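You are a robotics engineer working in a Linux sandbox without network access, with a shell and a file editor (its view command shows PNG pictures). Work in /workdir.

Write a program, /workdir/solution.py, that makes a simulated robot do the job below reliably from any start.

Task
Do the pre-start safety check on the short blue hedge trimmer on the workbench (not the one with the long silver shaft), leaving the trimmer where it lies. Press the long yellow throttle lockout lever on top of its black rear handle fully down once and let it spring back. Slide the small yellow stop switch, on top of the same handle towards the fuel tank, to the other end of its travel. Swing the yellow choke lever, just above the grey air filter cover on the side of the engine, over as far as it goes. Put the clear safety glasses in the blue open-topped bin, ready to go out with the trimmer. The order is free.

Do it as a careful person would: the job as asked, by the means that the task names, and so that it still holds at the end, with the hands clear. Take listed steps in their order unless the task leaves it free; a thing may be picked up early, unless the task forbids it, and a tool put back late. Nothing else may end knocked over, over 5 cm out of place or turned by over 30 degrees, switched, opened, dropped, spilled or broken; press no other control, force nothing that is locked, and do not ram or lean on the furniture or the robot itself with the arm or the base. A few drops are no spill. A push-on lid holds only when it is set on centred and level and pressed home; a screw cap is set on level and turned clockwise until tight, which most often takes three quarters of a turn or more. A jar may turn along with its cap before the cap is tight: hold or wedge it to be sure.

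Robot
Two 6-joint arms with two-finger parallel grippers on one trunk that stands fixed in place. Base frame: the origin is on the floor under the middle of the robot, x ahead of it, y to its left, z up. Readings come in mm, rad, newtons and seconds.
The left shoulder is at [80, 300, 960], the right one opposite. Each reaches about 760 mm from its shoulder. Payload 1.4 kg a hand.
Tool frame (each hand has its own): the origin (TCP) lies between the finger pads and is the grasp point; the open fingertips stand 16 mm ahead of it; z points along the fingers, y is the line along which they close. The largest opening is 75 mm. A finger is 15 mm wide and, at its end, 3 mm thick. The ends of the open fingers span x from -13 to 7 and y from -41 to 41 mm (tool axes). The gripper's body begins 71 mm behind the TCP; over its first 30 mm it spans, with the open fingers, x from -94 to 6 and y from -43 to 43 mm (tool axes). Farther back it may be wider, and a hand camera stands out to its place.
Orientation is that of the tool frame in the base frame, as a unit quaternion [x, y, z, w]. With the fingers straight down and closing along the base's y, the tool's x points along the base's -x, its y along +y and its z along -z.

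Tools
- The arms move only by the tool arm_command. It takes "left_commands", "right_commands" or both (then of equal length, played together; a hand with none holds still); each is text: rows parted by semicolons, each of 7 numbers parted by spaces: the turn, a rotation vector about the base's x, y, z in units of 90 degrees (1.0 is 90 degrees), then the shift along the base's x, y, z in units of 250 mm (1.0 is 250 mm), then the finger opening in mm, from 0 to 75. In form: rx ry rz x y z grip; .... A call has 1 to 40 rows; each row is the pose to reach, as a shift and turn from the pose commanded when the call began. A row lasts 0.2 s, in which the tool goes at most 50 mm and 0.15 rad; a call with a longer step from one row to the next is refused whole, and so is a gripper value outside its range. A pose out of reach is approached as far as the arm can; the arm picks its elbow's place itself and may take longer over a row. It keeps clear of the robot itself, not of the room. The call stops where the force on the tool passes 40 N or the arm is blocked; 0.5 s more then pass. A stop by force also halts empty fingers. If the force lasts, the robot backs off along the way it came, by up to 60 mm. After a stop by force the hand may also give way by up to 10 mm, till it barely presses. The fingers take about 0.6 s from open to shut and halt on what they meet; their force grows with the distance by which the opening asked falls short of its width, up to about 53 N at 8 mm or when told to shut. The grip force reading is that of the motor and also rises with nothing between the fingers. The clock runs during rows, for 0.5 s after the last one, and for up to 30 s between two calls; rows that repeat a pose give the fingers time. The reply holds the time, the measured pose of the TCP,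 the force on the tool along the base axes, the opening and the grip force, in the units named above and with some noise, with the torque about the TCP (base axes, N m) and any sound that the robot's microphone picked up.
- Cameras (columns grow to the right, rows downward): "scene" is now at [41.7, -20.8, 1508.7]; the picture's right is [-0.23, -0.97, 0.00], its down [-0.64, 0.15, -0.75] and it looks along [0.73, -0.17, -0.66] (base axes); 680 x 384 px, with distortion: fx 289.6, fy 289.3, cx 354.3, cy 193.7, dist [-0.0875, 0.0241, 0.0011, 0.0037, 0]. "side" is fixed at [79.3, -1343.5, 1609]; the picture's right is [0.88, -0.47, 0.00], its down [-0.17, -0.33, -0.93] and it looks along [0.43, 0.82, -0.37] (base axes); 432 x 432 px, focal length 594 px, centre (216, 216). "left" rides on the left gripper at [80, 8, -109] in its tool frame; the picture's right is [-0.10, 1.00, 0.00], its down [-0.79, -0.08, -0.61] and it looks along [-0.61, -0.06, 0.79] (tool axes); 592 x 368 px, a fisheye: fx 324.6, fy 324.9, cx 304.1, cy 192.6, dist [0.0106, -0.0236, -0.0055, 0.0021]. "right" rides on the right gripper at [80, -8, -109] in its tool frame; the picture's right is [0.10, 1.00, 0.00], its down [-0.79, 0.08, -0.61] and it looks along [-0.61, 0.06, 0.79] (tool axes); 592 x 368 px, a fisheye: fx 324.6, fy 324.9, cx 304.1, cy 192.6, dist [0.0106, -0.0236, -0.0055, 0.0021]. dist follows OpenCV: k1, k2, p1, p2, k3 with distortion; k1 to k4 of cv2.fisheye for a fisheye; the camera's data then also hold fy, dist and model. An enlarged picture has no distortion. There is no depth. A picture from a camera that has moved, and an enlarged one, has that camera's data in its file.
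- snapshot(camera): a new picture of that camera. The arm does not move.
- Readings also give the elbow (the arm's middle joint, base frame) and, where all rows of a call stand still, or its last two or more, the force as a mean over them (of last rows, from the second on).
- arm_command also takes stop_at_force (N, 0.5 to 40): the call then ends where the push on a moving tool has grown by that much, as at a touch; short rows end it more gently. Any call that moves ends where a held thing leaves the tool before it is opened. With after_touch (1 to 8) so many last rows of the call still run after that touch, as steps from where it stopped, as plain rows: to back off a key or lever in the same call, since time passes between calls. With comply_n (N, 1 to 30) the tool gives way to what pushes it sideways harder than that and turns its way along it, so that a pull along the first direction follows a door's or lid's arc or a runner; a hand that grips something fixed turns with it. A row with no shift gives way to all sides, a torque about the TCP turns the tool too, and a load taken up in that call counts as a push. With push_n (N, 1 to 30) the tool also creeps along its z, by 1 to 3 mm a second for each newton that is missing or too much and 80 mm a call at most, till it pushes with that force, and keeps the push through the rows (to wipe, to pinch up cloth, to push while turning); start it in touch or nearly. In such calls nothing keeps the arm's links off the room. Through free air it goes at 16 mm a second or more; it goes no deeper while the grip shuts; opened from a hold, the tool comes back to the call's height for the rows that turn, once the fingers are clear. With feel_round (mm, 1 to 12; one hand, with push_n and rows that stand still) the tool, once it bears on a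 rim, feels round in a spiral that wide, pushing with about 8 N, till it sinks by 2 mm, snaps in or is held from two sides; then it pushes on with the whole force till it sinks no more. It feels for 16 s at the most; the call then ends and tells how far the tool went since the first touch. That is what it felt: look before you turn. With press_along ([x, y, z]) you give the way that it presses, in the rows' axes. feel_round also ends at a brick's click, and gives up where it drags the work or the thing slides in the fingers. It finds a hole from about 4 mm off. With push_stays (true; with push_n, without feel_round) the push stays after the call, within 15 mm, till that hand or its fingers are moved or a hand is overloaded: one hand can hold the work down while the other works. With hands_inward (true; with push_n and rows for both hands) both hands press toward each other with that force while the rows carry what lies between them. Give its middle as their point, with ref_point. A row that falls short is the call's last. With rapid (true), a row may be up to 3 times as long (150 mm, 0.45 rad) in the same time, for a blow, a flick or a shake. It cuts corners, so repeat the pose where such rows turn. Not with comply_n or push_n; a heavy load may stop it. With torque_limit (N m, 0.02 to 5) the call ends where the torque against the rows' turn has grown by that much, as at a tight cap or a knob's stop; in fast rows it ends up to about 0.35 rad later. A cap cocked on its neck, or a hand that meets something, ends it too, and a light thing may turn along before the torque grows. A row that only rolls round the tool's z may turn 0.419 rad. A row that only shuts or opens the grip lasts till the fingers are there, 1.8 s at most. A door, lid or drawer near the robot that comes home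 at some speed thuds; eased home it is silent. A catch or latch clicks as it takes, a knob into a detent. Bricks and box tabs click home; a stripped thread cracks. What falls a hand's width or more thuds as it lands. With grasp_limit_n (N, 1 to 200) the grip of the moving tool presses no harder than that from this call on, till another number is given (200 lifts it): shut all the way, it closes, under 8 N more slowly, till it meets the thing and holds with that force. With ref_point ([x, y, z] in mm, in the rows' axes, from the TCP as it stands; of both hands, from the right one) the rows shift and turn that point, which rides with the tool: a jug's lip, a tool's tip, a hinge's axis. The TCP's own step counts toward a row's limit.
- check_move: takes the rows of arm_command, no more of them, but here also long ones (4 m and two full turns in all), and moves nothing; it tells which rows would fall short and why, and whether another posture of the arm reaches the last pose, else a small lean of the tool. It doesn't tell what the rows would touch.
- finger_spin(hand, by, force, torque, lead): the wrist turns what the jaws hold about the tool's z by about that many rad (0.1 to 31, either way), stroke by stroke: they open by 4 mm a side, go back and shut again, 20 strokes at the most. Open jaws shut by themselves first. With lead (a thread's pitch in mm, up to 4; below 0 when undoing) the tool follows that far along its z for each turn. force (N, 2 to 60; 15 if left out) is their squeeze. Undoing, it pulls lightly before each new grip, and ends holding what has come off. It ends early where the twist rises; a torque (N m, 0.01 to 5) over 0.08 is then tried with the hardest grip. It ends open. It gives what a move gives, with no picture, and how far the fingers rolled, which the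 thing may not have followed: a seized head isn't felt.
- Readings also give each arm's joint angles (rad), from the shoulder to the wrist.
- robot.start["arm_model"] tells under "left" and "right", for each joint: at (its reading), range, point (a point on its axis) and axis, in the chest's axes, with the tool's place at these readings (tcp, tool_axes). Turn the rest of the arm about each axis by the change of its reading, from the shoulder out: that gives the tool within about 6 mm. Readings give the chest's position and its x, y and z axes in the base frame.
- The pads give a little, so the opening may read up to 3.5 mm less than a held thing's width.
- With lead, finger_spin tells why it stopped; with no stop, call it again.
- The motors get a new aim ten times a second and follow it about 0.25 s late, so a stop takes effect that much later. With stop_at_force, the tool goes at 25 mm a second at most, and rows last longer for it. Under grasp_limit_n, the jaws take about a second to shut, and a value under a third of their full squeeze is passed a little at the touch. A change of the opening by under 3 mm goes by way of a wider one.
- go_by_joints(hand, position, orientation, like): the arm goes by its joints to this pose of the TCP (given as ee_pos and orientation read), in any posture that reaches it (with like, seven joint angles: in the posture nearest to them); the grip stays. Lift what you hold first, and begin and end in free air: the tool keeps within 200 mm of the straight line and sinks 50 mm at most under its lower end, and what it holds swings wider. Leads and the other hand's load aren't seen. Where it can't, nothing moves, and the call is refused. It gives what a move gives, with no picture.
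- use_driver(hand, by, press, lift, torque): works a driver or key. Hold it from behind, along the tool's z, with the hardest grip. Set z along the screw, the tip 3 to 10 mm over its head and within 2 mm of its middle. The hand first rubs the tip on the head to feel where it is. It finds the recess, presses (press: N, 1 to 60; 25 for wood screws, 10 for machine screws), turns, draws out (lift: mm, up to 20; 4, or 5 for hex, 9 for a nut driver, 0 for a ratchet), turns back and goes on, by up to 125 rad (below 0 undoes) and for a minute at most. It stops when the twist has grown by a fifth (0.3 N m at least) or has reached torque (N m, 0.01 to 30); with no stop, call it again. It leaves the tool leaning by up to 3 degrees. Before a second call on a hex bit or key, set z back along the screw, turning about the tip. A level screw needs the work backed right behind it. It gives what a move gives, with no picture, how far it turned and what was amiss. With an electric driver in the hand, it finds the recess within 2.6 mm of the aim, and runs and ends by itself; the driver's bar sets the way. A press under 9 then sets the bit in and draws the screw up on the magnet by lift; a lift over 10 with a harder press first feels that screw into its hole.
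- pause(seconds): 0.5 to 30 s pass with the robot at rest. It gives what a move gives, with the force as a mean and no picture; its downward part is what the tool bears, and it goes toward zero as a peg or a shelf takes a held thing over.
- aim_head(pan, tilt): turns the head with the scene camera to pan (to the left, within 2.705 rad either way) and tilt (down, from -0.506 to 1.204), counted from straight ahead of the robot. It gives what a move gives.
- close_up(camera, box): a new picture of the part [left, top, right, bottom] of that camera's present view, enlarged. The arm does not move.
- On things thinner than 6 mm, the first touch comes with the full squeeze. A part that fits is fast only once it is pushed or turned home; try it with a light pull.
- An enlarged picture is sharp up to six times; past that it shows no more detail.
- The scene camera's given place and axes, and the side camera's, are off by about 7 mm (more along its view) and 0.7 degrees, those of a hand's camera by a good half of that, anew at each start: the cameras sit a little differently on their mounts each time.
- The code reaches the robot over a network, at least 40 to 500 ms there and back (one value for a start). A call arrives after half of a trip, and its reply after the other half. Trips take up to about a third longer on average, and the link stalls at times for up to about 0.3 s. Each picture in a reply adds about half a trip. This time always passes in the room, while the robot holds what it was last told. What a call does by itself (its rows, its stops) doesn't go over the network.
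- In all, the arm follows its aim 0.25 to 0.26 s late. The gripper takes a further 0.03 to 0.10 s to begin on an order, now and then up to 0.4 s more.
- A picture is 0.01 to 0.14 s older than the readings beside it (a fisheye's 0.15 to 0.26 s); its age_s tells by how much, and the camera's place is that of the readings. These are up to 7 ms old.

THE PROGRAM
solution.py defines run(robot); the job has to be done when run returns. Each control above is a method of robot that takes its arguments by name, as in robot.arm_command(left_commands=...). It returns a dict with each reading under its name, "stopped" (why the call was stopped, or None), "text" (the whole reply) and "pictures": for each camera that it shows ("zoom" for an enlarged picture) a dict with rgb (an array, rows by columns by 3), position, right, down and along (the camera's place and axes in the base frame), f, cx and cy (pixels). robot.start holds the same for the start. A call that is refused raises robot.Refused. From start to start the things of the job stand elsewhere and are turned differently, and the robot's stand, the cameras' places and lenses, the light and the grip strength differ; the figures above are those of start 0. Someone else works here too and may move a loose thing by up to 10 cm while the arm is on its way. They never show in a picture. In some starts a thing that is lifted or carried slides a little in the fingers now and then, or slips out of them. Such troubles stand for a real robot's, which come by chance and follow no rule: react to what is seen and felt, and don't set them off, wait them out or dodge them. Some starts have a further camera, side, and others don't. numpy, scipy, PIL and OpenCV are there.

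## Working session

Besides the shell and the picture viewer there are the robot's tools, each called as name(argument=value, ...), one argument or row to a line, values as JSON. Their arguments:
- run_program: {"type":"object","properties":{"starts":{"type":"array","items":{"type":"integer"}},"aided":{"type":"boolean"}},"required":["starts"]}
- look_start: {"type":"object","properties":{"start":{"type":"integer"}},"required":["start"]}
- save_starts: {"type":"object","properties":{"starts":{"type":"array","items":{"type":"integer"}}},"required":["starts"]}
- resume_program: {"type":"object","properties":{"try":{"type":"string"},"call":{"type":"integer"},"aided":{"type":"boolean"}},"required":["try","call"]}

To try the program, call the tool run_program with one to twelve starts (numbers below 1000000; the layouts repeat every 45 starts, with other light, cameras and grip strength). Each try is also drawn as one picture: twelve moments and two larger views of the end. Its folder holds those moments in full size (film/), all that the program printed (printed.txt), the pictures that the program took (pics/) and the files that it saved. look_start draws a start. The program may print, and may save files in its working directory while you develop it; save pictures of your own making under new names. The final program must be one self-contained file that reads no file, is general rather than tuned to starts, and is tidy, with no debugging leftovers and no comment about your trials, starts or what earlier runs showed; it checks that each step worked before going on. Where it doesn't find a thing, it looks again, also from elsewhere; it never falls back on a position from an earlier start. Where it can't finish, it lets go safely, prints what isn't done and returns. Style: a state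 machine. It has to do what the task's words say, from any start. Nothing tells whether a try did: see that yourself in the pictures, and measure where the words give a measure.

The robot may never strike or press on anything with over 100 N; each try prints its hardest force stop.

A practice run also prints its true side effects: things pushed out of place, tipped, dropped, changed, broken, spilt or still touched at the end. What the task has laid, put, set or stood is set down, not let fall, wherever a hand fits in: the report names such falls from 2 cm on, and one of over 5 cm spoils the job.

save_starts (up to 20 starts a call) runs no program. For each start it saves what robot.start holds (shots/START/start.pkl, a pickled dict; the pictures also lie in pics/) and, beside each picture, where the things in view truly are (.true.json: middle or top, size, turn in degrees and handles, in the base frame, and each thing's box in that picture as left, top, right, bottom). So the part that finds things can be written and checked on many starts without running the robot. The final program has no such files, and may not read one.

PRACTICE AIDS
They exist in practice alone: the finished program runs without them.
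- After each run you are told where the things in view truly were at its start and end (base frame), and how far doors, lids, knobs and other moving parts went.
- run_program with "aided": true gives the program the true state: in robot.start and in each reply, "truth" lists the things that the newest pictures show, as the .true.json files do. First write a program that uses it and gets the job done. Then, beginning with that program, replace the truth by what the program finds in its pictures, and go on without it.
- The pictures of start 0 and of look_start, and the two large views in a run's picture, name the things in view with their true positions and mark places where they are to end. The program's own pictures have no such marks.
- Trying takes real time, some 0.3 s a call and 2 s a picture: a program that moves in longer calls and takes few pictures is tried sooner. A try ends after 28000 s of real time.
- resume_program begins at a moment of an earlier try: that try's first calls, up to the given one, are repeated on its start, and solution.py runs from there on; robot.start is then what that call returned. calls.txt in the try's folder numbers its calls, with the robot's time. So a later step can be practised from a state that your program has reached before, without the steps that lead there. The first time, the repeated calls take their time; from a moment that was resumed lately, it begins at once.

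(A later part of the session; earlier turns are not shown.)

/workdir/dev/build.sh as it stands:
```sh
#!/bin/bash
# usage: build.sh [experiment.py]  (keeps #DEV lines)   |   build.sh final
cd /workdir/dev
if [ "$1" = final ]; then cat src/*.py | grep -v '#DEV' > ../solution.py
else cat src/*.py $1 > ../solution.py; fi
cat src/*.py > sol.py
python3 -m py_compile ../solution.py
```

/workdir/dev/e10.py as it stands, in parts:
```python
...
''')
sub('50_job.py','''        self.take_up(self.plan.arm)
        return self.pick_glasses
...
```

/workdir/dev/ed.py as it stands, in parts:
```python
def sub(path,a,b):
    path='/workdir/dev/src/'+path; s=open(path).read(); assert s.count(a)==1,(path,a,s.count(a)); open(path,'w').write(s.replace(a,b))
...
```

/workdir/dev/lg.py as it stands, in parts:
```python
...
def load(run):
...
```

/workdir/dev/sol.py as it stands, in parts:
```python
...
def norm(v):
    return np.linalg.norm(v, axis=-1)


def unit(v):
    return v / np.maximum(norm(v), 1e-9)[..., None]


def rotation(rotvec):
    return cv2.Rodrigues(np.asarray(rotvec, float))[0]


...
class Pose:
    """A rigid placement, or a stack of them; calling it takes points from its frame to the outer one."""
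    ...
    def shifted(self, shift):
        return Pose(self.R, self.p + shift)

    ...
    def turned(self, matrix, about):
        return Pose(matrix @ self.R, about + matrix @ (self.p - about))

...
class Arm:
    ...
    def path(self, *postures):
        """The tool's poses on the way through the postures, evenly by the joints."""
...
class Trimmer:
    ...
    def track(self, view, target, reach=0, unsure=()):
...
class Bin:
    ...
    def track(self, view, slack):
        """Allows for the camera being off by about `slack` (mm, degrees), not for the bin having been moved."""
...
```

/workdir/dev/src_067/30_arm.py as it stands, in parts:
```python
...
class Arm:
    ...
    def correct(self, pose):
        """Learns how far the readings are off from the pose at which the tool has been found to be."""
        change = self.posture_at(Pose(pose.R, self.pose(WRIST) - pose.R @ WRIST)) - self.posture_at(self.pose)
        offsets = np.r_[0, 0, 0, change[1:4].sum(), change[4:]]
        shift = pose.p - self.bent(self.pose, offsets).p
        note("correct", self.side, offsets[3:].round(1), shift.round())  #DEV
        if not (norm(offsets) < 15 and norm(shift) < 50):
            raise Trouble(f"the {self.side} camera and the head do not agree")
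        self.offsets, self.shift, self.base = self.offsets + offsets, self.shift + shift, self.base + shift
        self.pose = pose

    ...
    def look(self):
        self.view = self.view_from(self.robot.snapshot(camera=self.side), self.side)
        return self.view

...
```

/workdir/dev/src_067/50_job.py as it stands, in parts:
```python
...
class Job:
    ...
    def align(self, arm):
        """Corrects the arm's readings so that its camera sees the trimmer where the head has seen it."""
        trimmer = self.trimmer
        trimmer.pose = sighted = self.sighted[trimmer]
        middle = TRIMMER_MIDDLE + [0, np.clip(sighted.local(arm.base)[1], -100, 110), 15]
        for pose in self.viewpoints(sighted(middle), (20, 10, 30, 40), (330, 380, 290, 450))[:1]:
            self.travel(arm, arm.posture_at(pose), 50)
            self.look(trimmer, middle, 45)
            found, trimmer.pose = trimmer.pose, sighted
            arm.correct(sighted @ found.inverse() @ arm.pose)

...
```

```bash
cd /workdir/runs; grep -h -B1 "^correct" 06[678]_*/notes.txt | grep -v '^--' | paste - - | sed 's/tip=.*gap=[0-9]*[-0-9. ]*//' | awk '{split($4,a,"[=/]"); print a[2], $0}' | sort -n | tail -16; cat /workdir/dev/src/90_dev.py; cat /workdir/dev/src/15_fit.py
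```

```text
15  L4 t 74/84 j=15/3 	correct right [-2.7 -0.7  1.4] [-12.  -0.   2.]
16  L35 t 90/106 j=16/7 	correct left [ 4.8 -1.6 -5.1] [25. -0. -2.]
17  L42 t 109/119 j=17/3 	correct left [ 2.7 -0.2  1.6] [-0.  8. -2.]
18  L26 t 109/117 j=18/4 	correct left [ 3.8 -0.2 -2.2] [25. -3. -3.]
18  L36 t 114/120 j=18/7 	correct left [ 4.5 -1.3 -5.4] [13.  5. -4.]
20  L4 t 78/92 j=20/3 	correct right [-0.2  1.1 -3. ] [-20.  -7.   0.]
21  L4 t 68/81 j=21/5 	correct right [ 4.6 -0.8 -0.6] [16. -6. -1.]
21  L4 t 80/88 j=21/4 	correct right [ 3.9  0.4 -1. ] [11. -6. -3.]
22  L4 t 70/72 j=22/1 	correct right [-0.4 -0.1  0.7] [22. -1.  0.]
23  L41 t 92/96 j=23/2 	correct left [1.4 1.7 0.5] [27.  1. -1.]
24  L25 t 106/117 j=24/2 	correct left [-0.4  0.  -2.4] [-22. -10.   3.]
26  L4 t 51/58 j=26/7 	correct right [-5.7  1.9 -3. ] [-20.   6.   2.]
27  L4 t 63/72 j=27/7 	correct right [7.  0.8 0. ] [32.  9. -6.]
28  L26 t 110/117 j=28/3 	correct left [1.  1.3 2.3] [-24.   0.  -1.]
33  L4 t 51/59 j=33/7 	correct right [-5.5  2.  -3.5] [-36.   8.   4.]
39  L4 t 82/98 j=39/5 	correct right [-4.2 -1.2  2.2] [-47. -10.   1.]
import pickle  #DEV
LOG = []; LAST = {}; ARM = [None]  #DEV
def note(*a):  #DEV
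    if __name__ == "sol": print(*a)  #DEV
    else:  #DEV
        with open("notes.txt", "a") as f: print(*a, file=f)  #DEV
def TRUE():  #DEV
    return {t["name"].split()[-2]: t.get("now") for t in LAST.get("truth", []) if t["name"].split()[-2] in ("lockout", "stop", "choke", "throttle")}  #DEV
def describe(arm, room, G, B, hand, load, rel):  #DEV
    pts = rel(load(GLASSES)); lean = np.degrees(norm(rotvec_of((hand @ load).R)))  #DEV
    return f"x={hand.p[0]:.0f} dip={np.degrees(np.arccos(abs(load.R[2, 0]))):.0f} fwd={load(GLASSES_MIDDLE)[0]:.0f} lean={lean:.0f} back={-elevation((hand @ load).R[:, 1]):.0f} q={G and arm.posture_at(G @ hand).round().astype(int).tolist()} -> fall={rel(load(GLASSES_MIDDLE))[2] - 28:.0f} low={pts[:, 2].min() - 3:.0f} tilt={np.degrees(np.arccos((rel @ load).R[2, 2])):.0f} roll={elevation(rel.R[:, 1]):.0f} clear={clearance(room, *arm.spheres(B @ rel, 26)):.0f} q={np.nan_to_num(arm.posture_at(B @ rel)).round().astype(int).tolist()}"  #DEV
def log(thing, view, pose, text, found, **more):  #DEV
    arm = ARM[0] if view.fisheye else None; extra = ""  #DEV
    if arm and thing.pose is not None:  #DEV
        d = thing.pose.inverse() @ pose; tip = pose.local(arm.pose(TIP))  #DEV
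        extra = f"j={norm(d(tip) - tip):.0f}/{np.degrees(norm(rotvec_of(d.R))):.0f} tip={tip.round().astype(int)} gap={arm.gap:.0f}"  #DEV
    else: extra = f"{pose.p.round().astype(int)} {pose.yaw:.0f}"  #DEV
    note(f" L{len(LOG)} {thing.name[0]} {text}{'' if found else ' LOST'} {extra}", *(TRUE().values() if thing.name == 'trimmer' else ()))  #DEV
    LOG.append(dict(name=thing.name, view={k: (cv2.imencode('.png', v.astype(np.uint8))[1] if k in ('rgb', 'blind') else v) for k, v in view.__dict__.items() if 'edges' not in k}, pose=(pose.R, pose.p), prior=thing.pose and (thing.pose.R, thing.pose.p), tool=arm and (arm.pose.R, arm.pose.p), gap=arm and arm.gap, states=dict(getattr(thing, 'states', {})), truth=LAST.get("truth"), found=found, **more))  #DEV
    if __name__ != "sol":  #DEV
        with open(f"log{(len(LOG) - 1) // 40}.pkl", "ab") as f: pickle.dump(LOG[-1], f)  #DEV
    LOG[-1] = None  #DEV
def GLASSES_TRUE(): return [(t["centre"], t.get("yaw"), t.get("tilt"), t.get("foot_top_z")) for t in LAST["truth"] if t["name"] in ("safety glasses", "parts bin")]  #DEV


# ---------------------------------------------------------------- fitting models to pictures
#
# A "mark" is (image, points): the image is high where those points of a thing should show.
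# A "cue" is a row [x, y, z, nu, nv, place, weight]: this point of the thing was seen at that
# place along the picture's direction (nu, nv).

def grid_of(*axes):
    return np.stack(np.meshgrid(*axes, indexing="ij"), -1).reshape(-1, len(axes))


def span(reach, step):
    return np.arange(-(reach // step), reach // step + 0.5) * step


def best_match(view, marks, pose, shifts, yaws=(0,)):
    """Tries the pose with every shift and yaw; returns the best one and its score (up to 1)."""
    best, top = pose, -np.inf
    for yaw in yaws:
        turned = Pose(turn("z", yaw) @ pose.R, pose.p)
        scores = 0
        for image, points in marks:
            pixels = view.project(turned(points) + shifts[:, None])
            scores += np.where(view.shows(pixels), sample(image, pixels), 0.2).mean(1) / len(marks)
        if scores.max() > top:
            best, top = turned.shifted(shifts[scores.argmax()]), scores.max()
    return best, top


def search_bench(view, marks, pose, shifts, yaws, step):
    """As best_match, then closing in on the best placement from a grid `step` mm wide."""
    pose, score = best_match(view, marks, pose, shifts, yaws)
    for size in (step / 2, step / 5):
        shifts = grid_of(span(3 * size, size), span(3 * size, size), [0])
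        pose, score = best_match(view, marks, pose, shifts, span(3, 1) * size / step * 5)
    return pose, score


def outline(view, pose, corners, spacing=2.5):
    """Points on the silhouette of a convex part, with their outward directions in the picture."""
    pixels = view.project(pose(corners))
    hull = cv2.convexHull(pixels.astype(np.float32), returnPoints=False).ravel()
    starts, ends = corners[hull], corners[np.roll(hull, -1)]
    lengths = norm(pixels[np.roll(hull, -1)] - pixels[hull]) / view.pixels_per_mm(pose(starts))
    along = np.arange(spacing / 2, lengths.sum(), spacing)
    side = np.searchsorted(np.cumsum(lengths), along)
    share = 1 - (np.cumsum(lengths)[side] - along) / lengths[side]
    points = starts[side] + (ends - starts)[side] * share[:, None]
    return points, across(view, pose, points, unit(ends - starts)[side])


def across(view, pose, points, tangents):
    step = unit(view.project(pose(points + tangents)) - view.project(pose(points)))
    return step[:, ::-1] * [1, -1]


def line_cues(view, pose, points, normals, respond, reach, swell=0.0, weight=0.5):
    """Looks along each normal for the peak of `respond`, which rates profiles of the picture."""
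    if not len(points):
        return np.zeros((0, 7))
    scale = view.pixels_per_mm(pose(points))
    centres = view.project(pose(points)) + normals * (swell * scale)[:, None]
    pitch = max(0.5, np.median(scale) / 4)
    steps = span(reach * np.median(scale) + 7 * pitch, pitch)
    pixels = centres[:, None] + steps[:, None] * normals[:, None]
    rating = respond(pixels) * view.shows(pixels)
    rating = (rating * np.exp(-0.4 * (steps / steps[-1]) ** 2))[:, 5:-5]
    peak = rating[:, 1:-1].argmax(1)
    before, at, after = (rating[np.arange(len(peak)), peak + i] for i in range(3))
    found = (at > 1) & (at >= np.maximum(before, after))
    offset = steps[6 + peak] + pitch * 0.5 * (before - after) / np.minimum(before - 2 * at + after, -1e-6)
    place = (view.project(pose(points)) * normals).sum(1) + offset
    return np.c_[points, normals, place, np.full(len(place), weight)][found]


def edge_rating(strength, presence):
    """Rates the steps on a profile where a colour ends."""
    def respond(pixels):
        level, there = sample(strength, pixels), sample(presence, pixels)
        drop = np.roll(level, 2, 1) - np.roll(level, -2, 1)
        return drop * (np.roll(there, 5, 1) - np.roll(there, -5, 1) > 0.4)
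    return respond


def disc_cues(view, pose, discs, reach):
    """Finds bright or dark discs [x, y, z, radius, sign] that face along the thing's -x."""
    shade, cues = np.log(view.rgb[..., 1] + 10), []
    for *centre, radius, sign in discs:
        if not view.shows(view.project(pose(centre)), 8) or unit(centre - pose.local(view.eye))[0] < 0.55:
            continue
        inner, outer = span(1.7 * radius, 1 / 3), span(1.7 * radius + reach + 0.7, 1 / 3)
        patch = grid_of([0], outer, outer).reshape(len(outer), len(outer), 3)
        patch = sample(shade, np.clip(view.project(pose(centre + patch)), 0, view.size - 1))
        disc = sign * np.clip(2 * (radius - np.hypot(inner, inner[:, None])), -1, 1)
        scores = cv2.matchTemplate(patch, disc.astype(np.float32), cv2.TM_CCOEFF_NORMED)
        peak = peak_of(scores)
        if peak is not None and scores.max() > 0.68:
            dz, dy = (peak - (len(scores) - 1) / 2) / 3
            u, v = view.project(pose(centre + vec(0, dy, dz)))
            cues += [[*centre, 1, 0, u, 2.5], [*centre, 0, 1, v, 2.5]]
    return np.reshape(cues, (-1, 7))


def share_seen(view, pose, points, agreeing, least=30):
    return len(agreeing) / max(least, view.shows(view.project(pose(points))).sum())


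def misfit(view, pose, cues):
    """How far each cue lies from the model, in mm."""
    points = pose(cues[:, :3])
    return ((view.project(points) * cues[:, 3:5]).sum(1) - cues[:, 5]) / view.pixels_per_mm(points)


def refine(view, pose, find_cues, reaches, pivot, slack):
    """Fits the pose to the picture, letting it go by about `slack` (mm, degrees) about the pivot.

    Returns the pose and the cues that agree with it."""
    spread = np.repeat([slack[0], np.radians(slack[1])], 3)

    def moved(change):
        return pose.turned(rotation(change[3:] * spread[3:]), pivot).shifted(change[:3] * spread[:3])

    change = np.zeros(6)
    for reach in reaches:
        cues = find_cues(view, moved(change), reach)
        if len(cues) < 6:
            return pose, cues[:0]
        for width in reach * vec(1, 0.5, 0.3, 0.25, 0.25):
            errors = misfit(view, moved(change), cues)
            slope = np.stack([misfit(view, moved(change + 0.01 * e), cues) - errors for e in np.eye(6)], 1) * 100
            weights = (cues[:, 6] / max(0.5, reach / 4)) ** 2 / (1 + (errors / width) ** 2) ** 2
            change -= np.linalg.solve(slope.T * weights @ slope + np.eye(6), slope.T * weights @ errors + change)
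    return moved(change), cues[np.abs(misfit(view, moved(change), cues)) < reaches[-1] / 2]
```

```bash
cd /workdir/dev; cat lg.py; cat ed.py
```

```text
from ov import *
import pickle,sys
def load(run):
    L=[]
    import glob
    for path in sorted(glob.glob(f'/workdir/runs/{run}/log*.pkl')):
      with open(path,'rb') as f:
        while True:
            try: L.append(pickle.load(f))
            except EOFError: break
    if isinstance(L[0],list): L=L[0]
    for d in L:
        v=View.__new__(View); v.__dict__.update(d['view']); v.rgb,v.blind=[cv2.imdecode(a,-1) if a.ndim==1 else a for a in (v.rgb,v.blind)]; v.rgb=v.rgb.astype(np.float32); d['v']=v; d['P']=Pose(*d['pose']); d['T']=d['tool'] and Pose(*d['tool'])
        d['tr']={t['name'].replace('short hedge trimmer ',''):t for t in d.get('truth') or [] if isinstance(t,dict)}
    return L
def picture(d,k=1,P=None):
    v=d['v']; P=P or d['P']; n=d.get('name','trimmer')
    if n=='trimmer': im=draw(v,P,None,d['states'],k=k)
    elif n=='bin': im=draw(v,P,bin_cues(v,P,4),k=k,extra=[(P(bin_outline(v,P)[0]),(255,0,0))])
    else: im=draw(v,P,k=k,extra=[(P(f[0]),(255,0,0)) for f in glasses_features(v,P)])
    b=cv2.resize(v.blind,None,fx=k,fy=k); im[cv2.morphologyEx(b,cv2.MORPH_GRADIENT,np.ones((2,2)))>0]=(0,255,255)
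    return im[::-1,::-1].copy() if v.fisheye else im
if __name__=='__main__':
    L=load(sys.argv[1]); ims=[]
    for i in map(int,sys.argv[2:]):
        im=picture(L[i]); cv2.putText(im,str(i),(5,20),0,.7,(255,255,0),2); ims.append(im)
    sheet(ims,3)
def sub(path,a,b):
    path='/workdir/dev/src/'+path; s=open(path).read(); assert s.count(a)==1,(path,a,s.count(a)); open(path,'w').write(s.replace(a,b))
def cut(path,a,b,new):
    path='/workdir/dev/src/'+path; s=open(path).read(); assert s.count(a)==1,(path,a,s.count(a)); i=s.index(a); j=s.index(b,i); open(path,'w').write(s[:i]+new+s[j:])
```

```bash
cd /workdir/dev; cat > al.py <<'E'
from lg import *
import sol, time, glob, os
sol.log=lambda *a,**k:None
rng=np.random.default_rng(0)
res=[]
for run in sorted(glob.glob('/workdir/runs/06[78]_*'))[::2]:
    for d in load(os.path.basename(run)):
        if d['name']=='trimmer' and d.get('reach')==45:
            out=[]
            for extra in (0,55,70):
                if extra:
                    # an offset of the prior, and a turn about the eye
                    dirn=unit(rng.normal(size=3)); prior=d['P'].shifted(dirn*extra*0.6).turned(rotation(np.radians(5)*unit(rng.normal(size=3))), d['v'].eye)
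                else: prior=Pose(*d['prior'])
                for reach in (45,75):
                    t=Trimmer(); t.pose=prior; t.states=d['states']; t0=time.process_time()
                    ok=t.track(d['v'],d['target'],reach)
                    out.append(f"{norm(prior(d['target'])-d['P'](d['target'])):.0f}:{int(ok)}/{norm(t.pose(d['target'])-d['P'](d['target'])):.0f}/{time.process_time()-t0:.1f}s")
            print(run[-3:],*out)
E
./build.sh; python3 al.py
```

```text
494 25:1/0/0.6s 25:1/0/0.8s 59:1/0/0.5s 59:1/0/0.8s 42:1/0/0.6s 42:1/0/0.8s
494 3:1/0/0.6s 3:1/0/0.8s 29:1/0/0.5s 29:1/0/0.7s 57:1/0/0.5s 57:1/0/0.8s
494 34:1/0/0.5s 34:1/0/0.8s 30:1/0/0.7s 30:1/0/1.1s 46:1/0/0.6s 46:1/0/0.9s
519 20:1/0/0.5s 20:1/0/0.8s 56:1/0/0.5s 56:1/0/0.8s 48:1/0/0.6s 48:1/0/0.9s
519 13:1/0/0.7s 13:1/0/0.9s 38:1/0/0.5s 38:1/0/0.9s 45:1/0/0.6s 45:1/0/0.8s
525 23:1/0/0.5s 23:1/0/0.8s 32:1/0/0.6s 32:1/0/0.7s 38:1/0/0.6s 38:1/0/0.7s
525 1:1/0/0.6s 1:1/0/0.8s 25:1/0/0.6s 25:1/0/0.9s 26:1/0/0.6s 26:1/0/0.9s
525 3:1/0/0.6s 3:1/0/0.8s 63:1/0/0.5s 63:1/0/0.8s 69:1/15/0.5s 69:1/0/0.8s
525 24:1/0/0.6s 24:1/0/0.9s 38:1/0/0.5s 38:1/0/0.9s 48:1/0/0.5s 48:1/0/0.8s
531 37:1/0/0.6s 37:1/0/0.9s 55:1/0/0.6s 55:1/0/0.8s 27:1/0/0.5s 27:1/0/0.8s
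531 2:1/0/0.6s 2:1/0/0.8s 34:1/0/0.5s 34:1/0/0.8s 39:1/0/0.4s 39:1/0/0.7s
531 25:1/0/0.4s 25:1/0/0.7s 56:1/0/0.4s 56:1/0/0.7s 61:1/0/0.4s 61:1/0/0.7s
540 18:1/0/0.6s 18:1/0/0.8s 23:1/0/0.5s 23:1/0/0.8s 51:1/0/0.5s 51:1/0/0.8s
540 3:1/0/0.6s 3:1/0/0.8s 36:1/1/0.5s 36:1/1/0.8s 53:1/1/0.5s 53:1/1/0.6s
542 15:1/0/0.6s 15:1/0/0.8s 31:1/0/0.5s 31:1/0/0.8s 30:1/0/0.6s 30:1/0/0.8s
542 4:1/0/0.6s 4:1/0/0.8s 36:1/0/0.5s 36:1/0/0.7s 39:1/0/0.6s 39:1/0/0.8s
545 15:1/0/0.6s 15:1/0/0.8s 47:1/0/0.6s 47:1/0/0.8s 34:1/0/0.5s 34:1/0/0.7s
547 43:1/0/0.6s 43:1/0/0.9s 25:1/0/0.6s 25:1/0/0.9s 72:0/72/0.6s 72:1/0/1.0s
547 32:1/0/0.6s 32:1/0/0.9s 41:1/0/0.7s 41:1/0/1.0s 60:1/0/0.6s 60:1/0/0.9s
547 2:1/0/0.7s 2:1/0/1.0s 51:1/0/0.5s 51:1/0/0.9s 36:1/0/0.6s 36:1/0/0.9s
558 55:1/0/0.4s 55:1/0/0.6s 23:1/1/0.4s 23:1/1/0.7s 48:1/0/0.4s 48:1/0/0.7s
558 23:1/0/0.7s 23:1/0/0.9s 42:1/0/0.6s 42:1/0/1.0s 31:1/0/0.7s 31:1/0/0.9s
558 4:1/0/0.7s 4:1/0/1.0s 14:1/0/0.7s 14:1/0/1.0s 45:1/0/0.7s 45:1/0/1.0s
578 19:1/0/0.5s 19:1/0/0.7s 19:1/0/0.5s 19:1/0/0.7s 39:1/0/0.4s 39:1/0/0.6s
578 2:1/0/0.5s 2:1/0/0.7s 65:1/0/0.4s 65:1/0/0.8s 55:1/3/0.5s 55:1/0/0.7s
578 2:1/0/0.5s 2:1/0/0.7s 30:1/0/0.5s 30:1/0/0.8s 60:1/1/0.5s 60:1/1/0.7s
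578 25:1/0/0.6s 25:1/0/0.9s 58:1/0/0.6s 58:1/0/0.9s 51:1/0/0.5s 51:1/0/0.9s
578 2:1/0/0.7s 2:1/0/1.0s 41:1/0/0.6s 41:1/0/0.9s 59:0/59/0.6s 59:1/0/0.8s
```

```bash
cd /workdir/dev; python3 - <<'E'
from ed import *
sub('50_job.py','self.look(trimmer, middle, 45)','self.look(trimmer, middle, 75)')
sub('30_arm.py','norm(shift) < 50','norm(shift) < 80')
E
rm -rf src_069; cp -r src src_069; ./build.sh final; python3 lint.py; wc ../solution.py; awk 'length>120' ../solution.py | wc -l; grep -n "DEV\|note(\|log(\|LAST\|truth\|open(" ../solution.py; sed -n 1,60p ../solution.py
```

```text
unused def run
long lines []
1957 lines []
 1956 11695 96913 ../solution.py
0
168:        level = 5 * np.log(self.rgb.min(-1) + 10)
357:    shade, cues = np.log(view.rgb[..., 1] + 10), []
548:    white = cv2.morphologyEx(np.log(view.rgb.min(-1) + 10), cv2.MORPH_TOPHAT, disc)
549:    black = cv2.morphologyEx(np.log(view.rgb.max(-1) + 10), cv2.MORPH_BLACKHAT, disc)
893:    shade, rows, sides = np.log(view.rgb[..., 1] + 10), [], []
1244:    shade = np.log(view.rgb[..., 0] + 10)
"""Pre-start safety check of the short hedge trimmer, and the safety glasses into the blue bin.

The head finds the things by fitting models of their shapes to its pictures; the hands then close in on them by their
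own cameras. The state machine is `Job`, at the end. Lengths are in mm and angles in degrees unless said otherwise."""
import collections
import functools
import itertools

import cv2
import numpy as np
from scipy.interpolate import CubicSpline
from scipy.spatial.transform import Rotation

UP = np.array([0.0, 0.0, 1.0])
BENCH_Z = 920.0


class Trouble(Exception):
    """A step could not be carried out."""


class Slip(Trouble):
    """A move ended because what the fingers held got away."""


# ---------------------------------------------------------------- geometry

def vec(*values):
    return np.array(values, float)


def norm(v):
    return np.linalg.norm(v, axis=-1)


def unit(v):
    return v / np.maximum(norm(v), 1e-9)[..., None]


def rotation(rotvec):
    return cv2.Rodrigues(np.asarray(rotvec, float))[0]


def rotvec_of(matrix):
    return Rotation.from_matrix(matrix).as_rotvec()


def turn(axis, degrees):
    """The matrix of a turn about an axis; a stack of them for an array of angles."""
    cross = np.cross(np.eye(3), np.eye(3)["xyz".index(axis)])
    angle = np.radians(degrees)[..., None, None]
    return np.eye(3) + np.sin(angle) * cross + (1 - np.cos(angle)) * (cross @ cross)


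def apply(matrices, vectors):
    return np.einsum("...ij,...j->...i", matrices, vectors)


def orthonormal(matrix):
    u, _, vt = np.linalg.svd(np.asarray(matrix, float))
```

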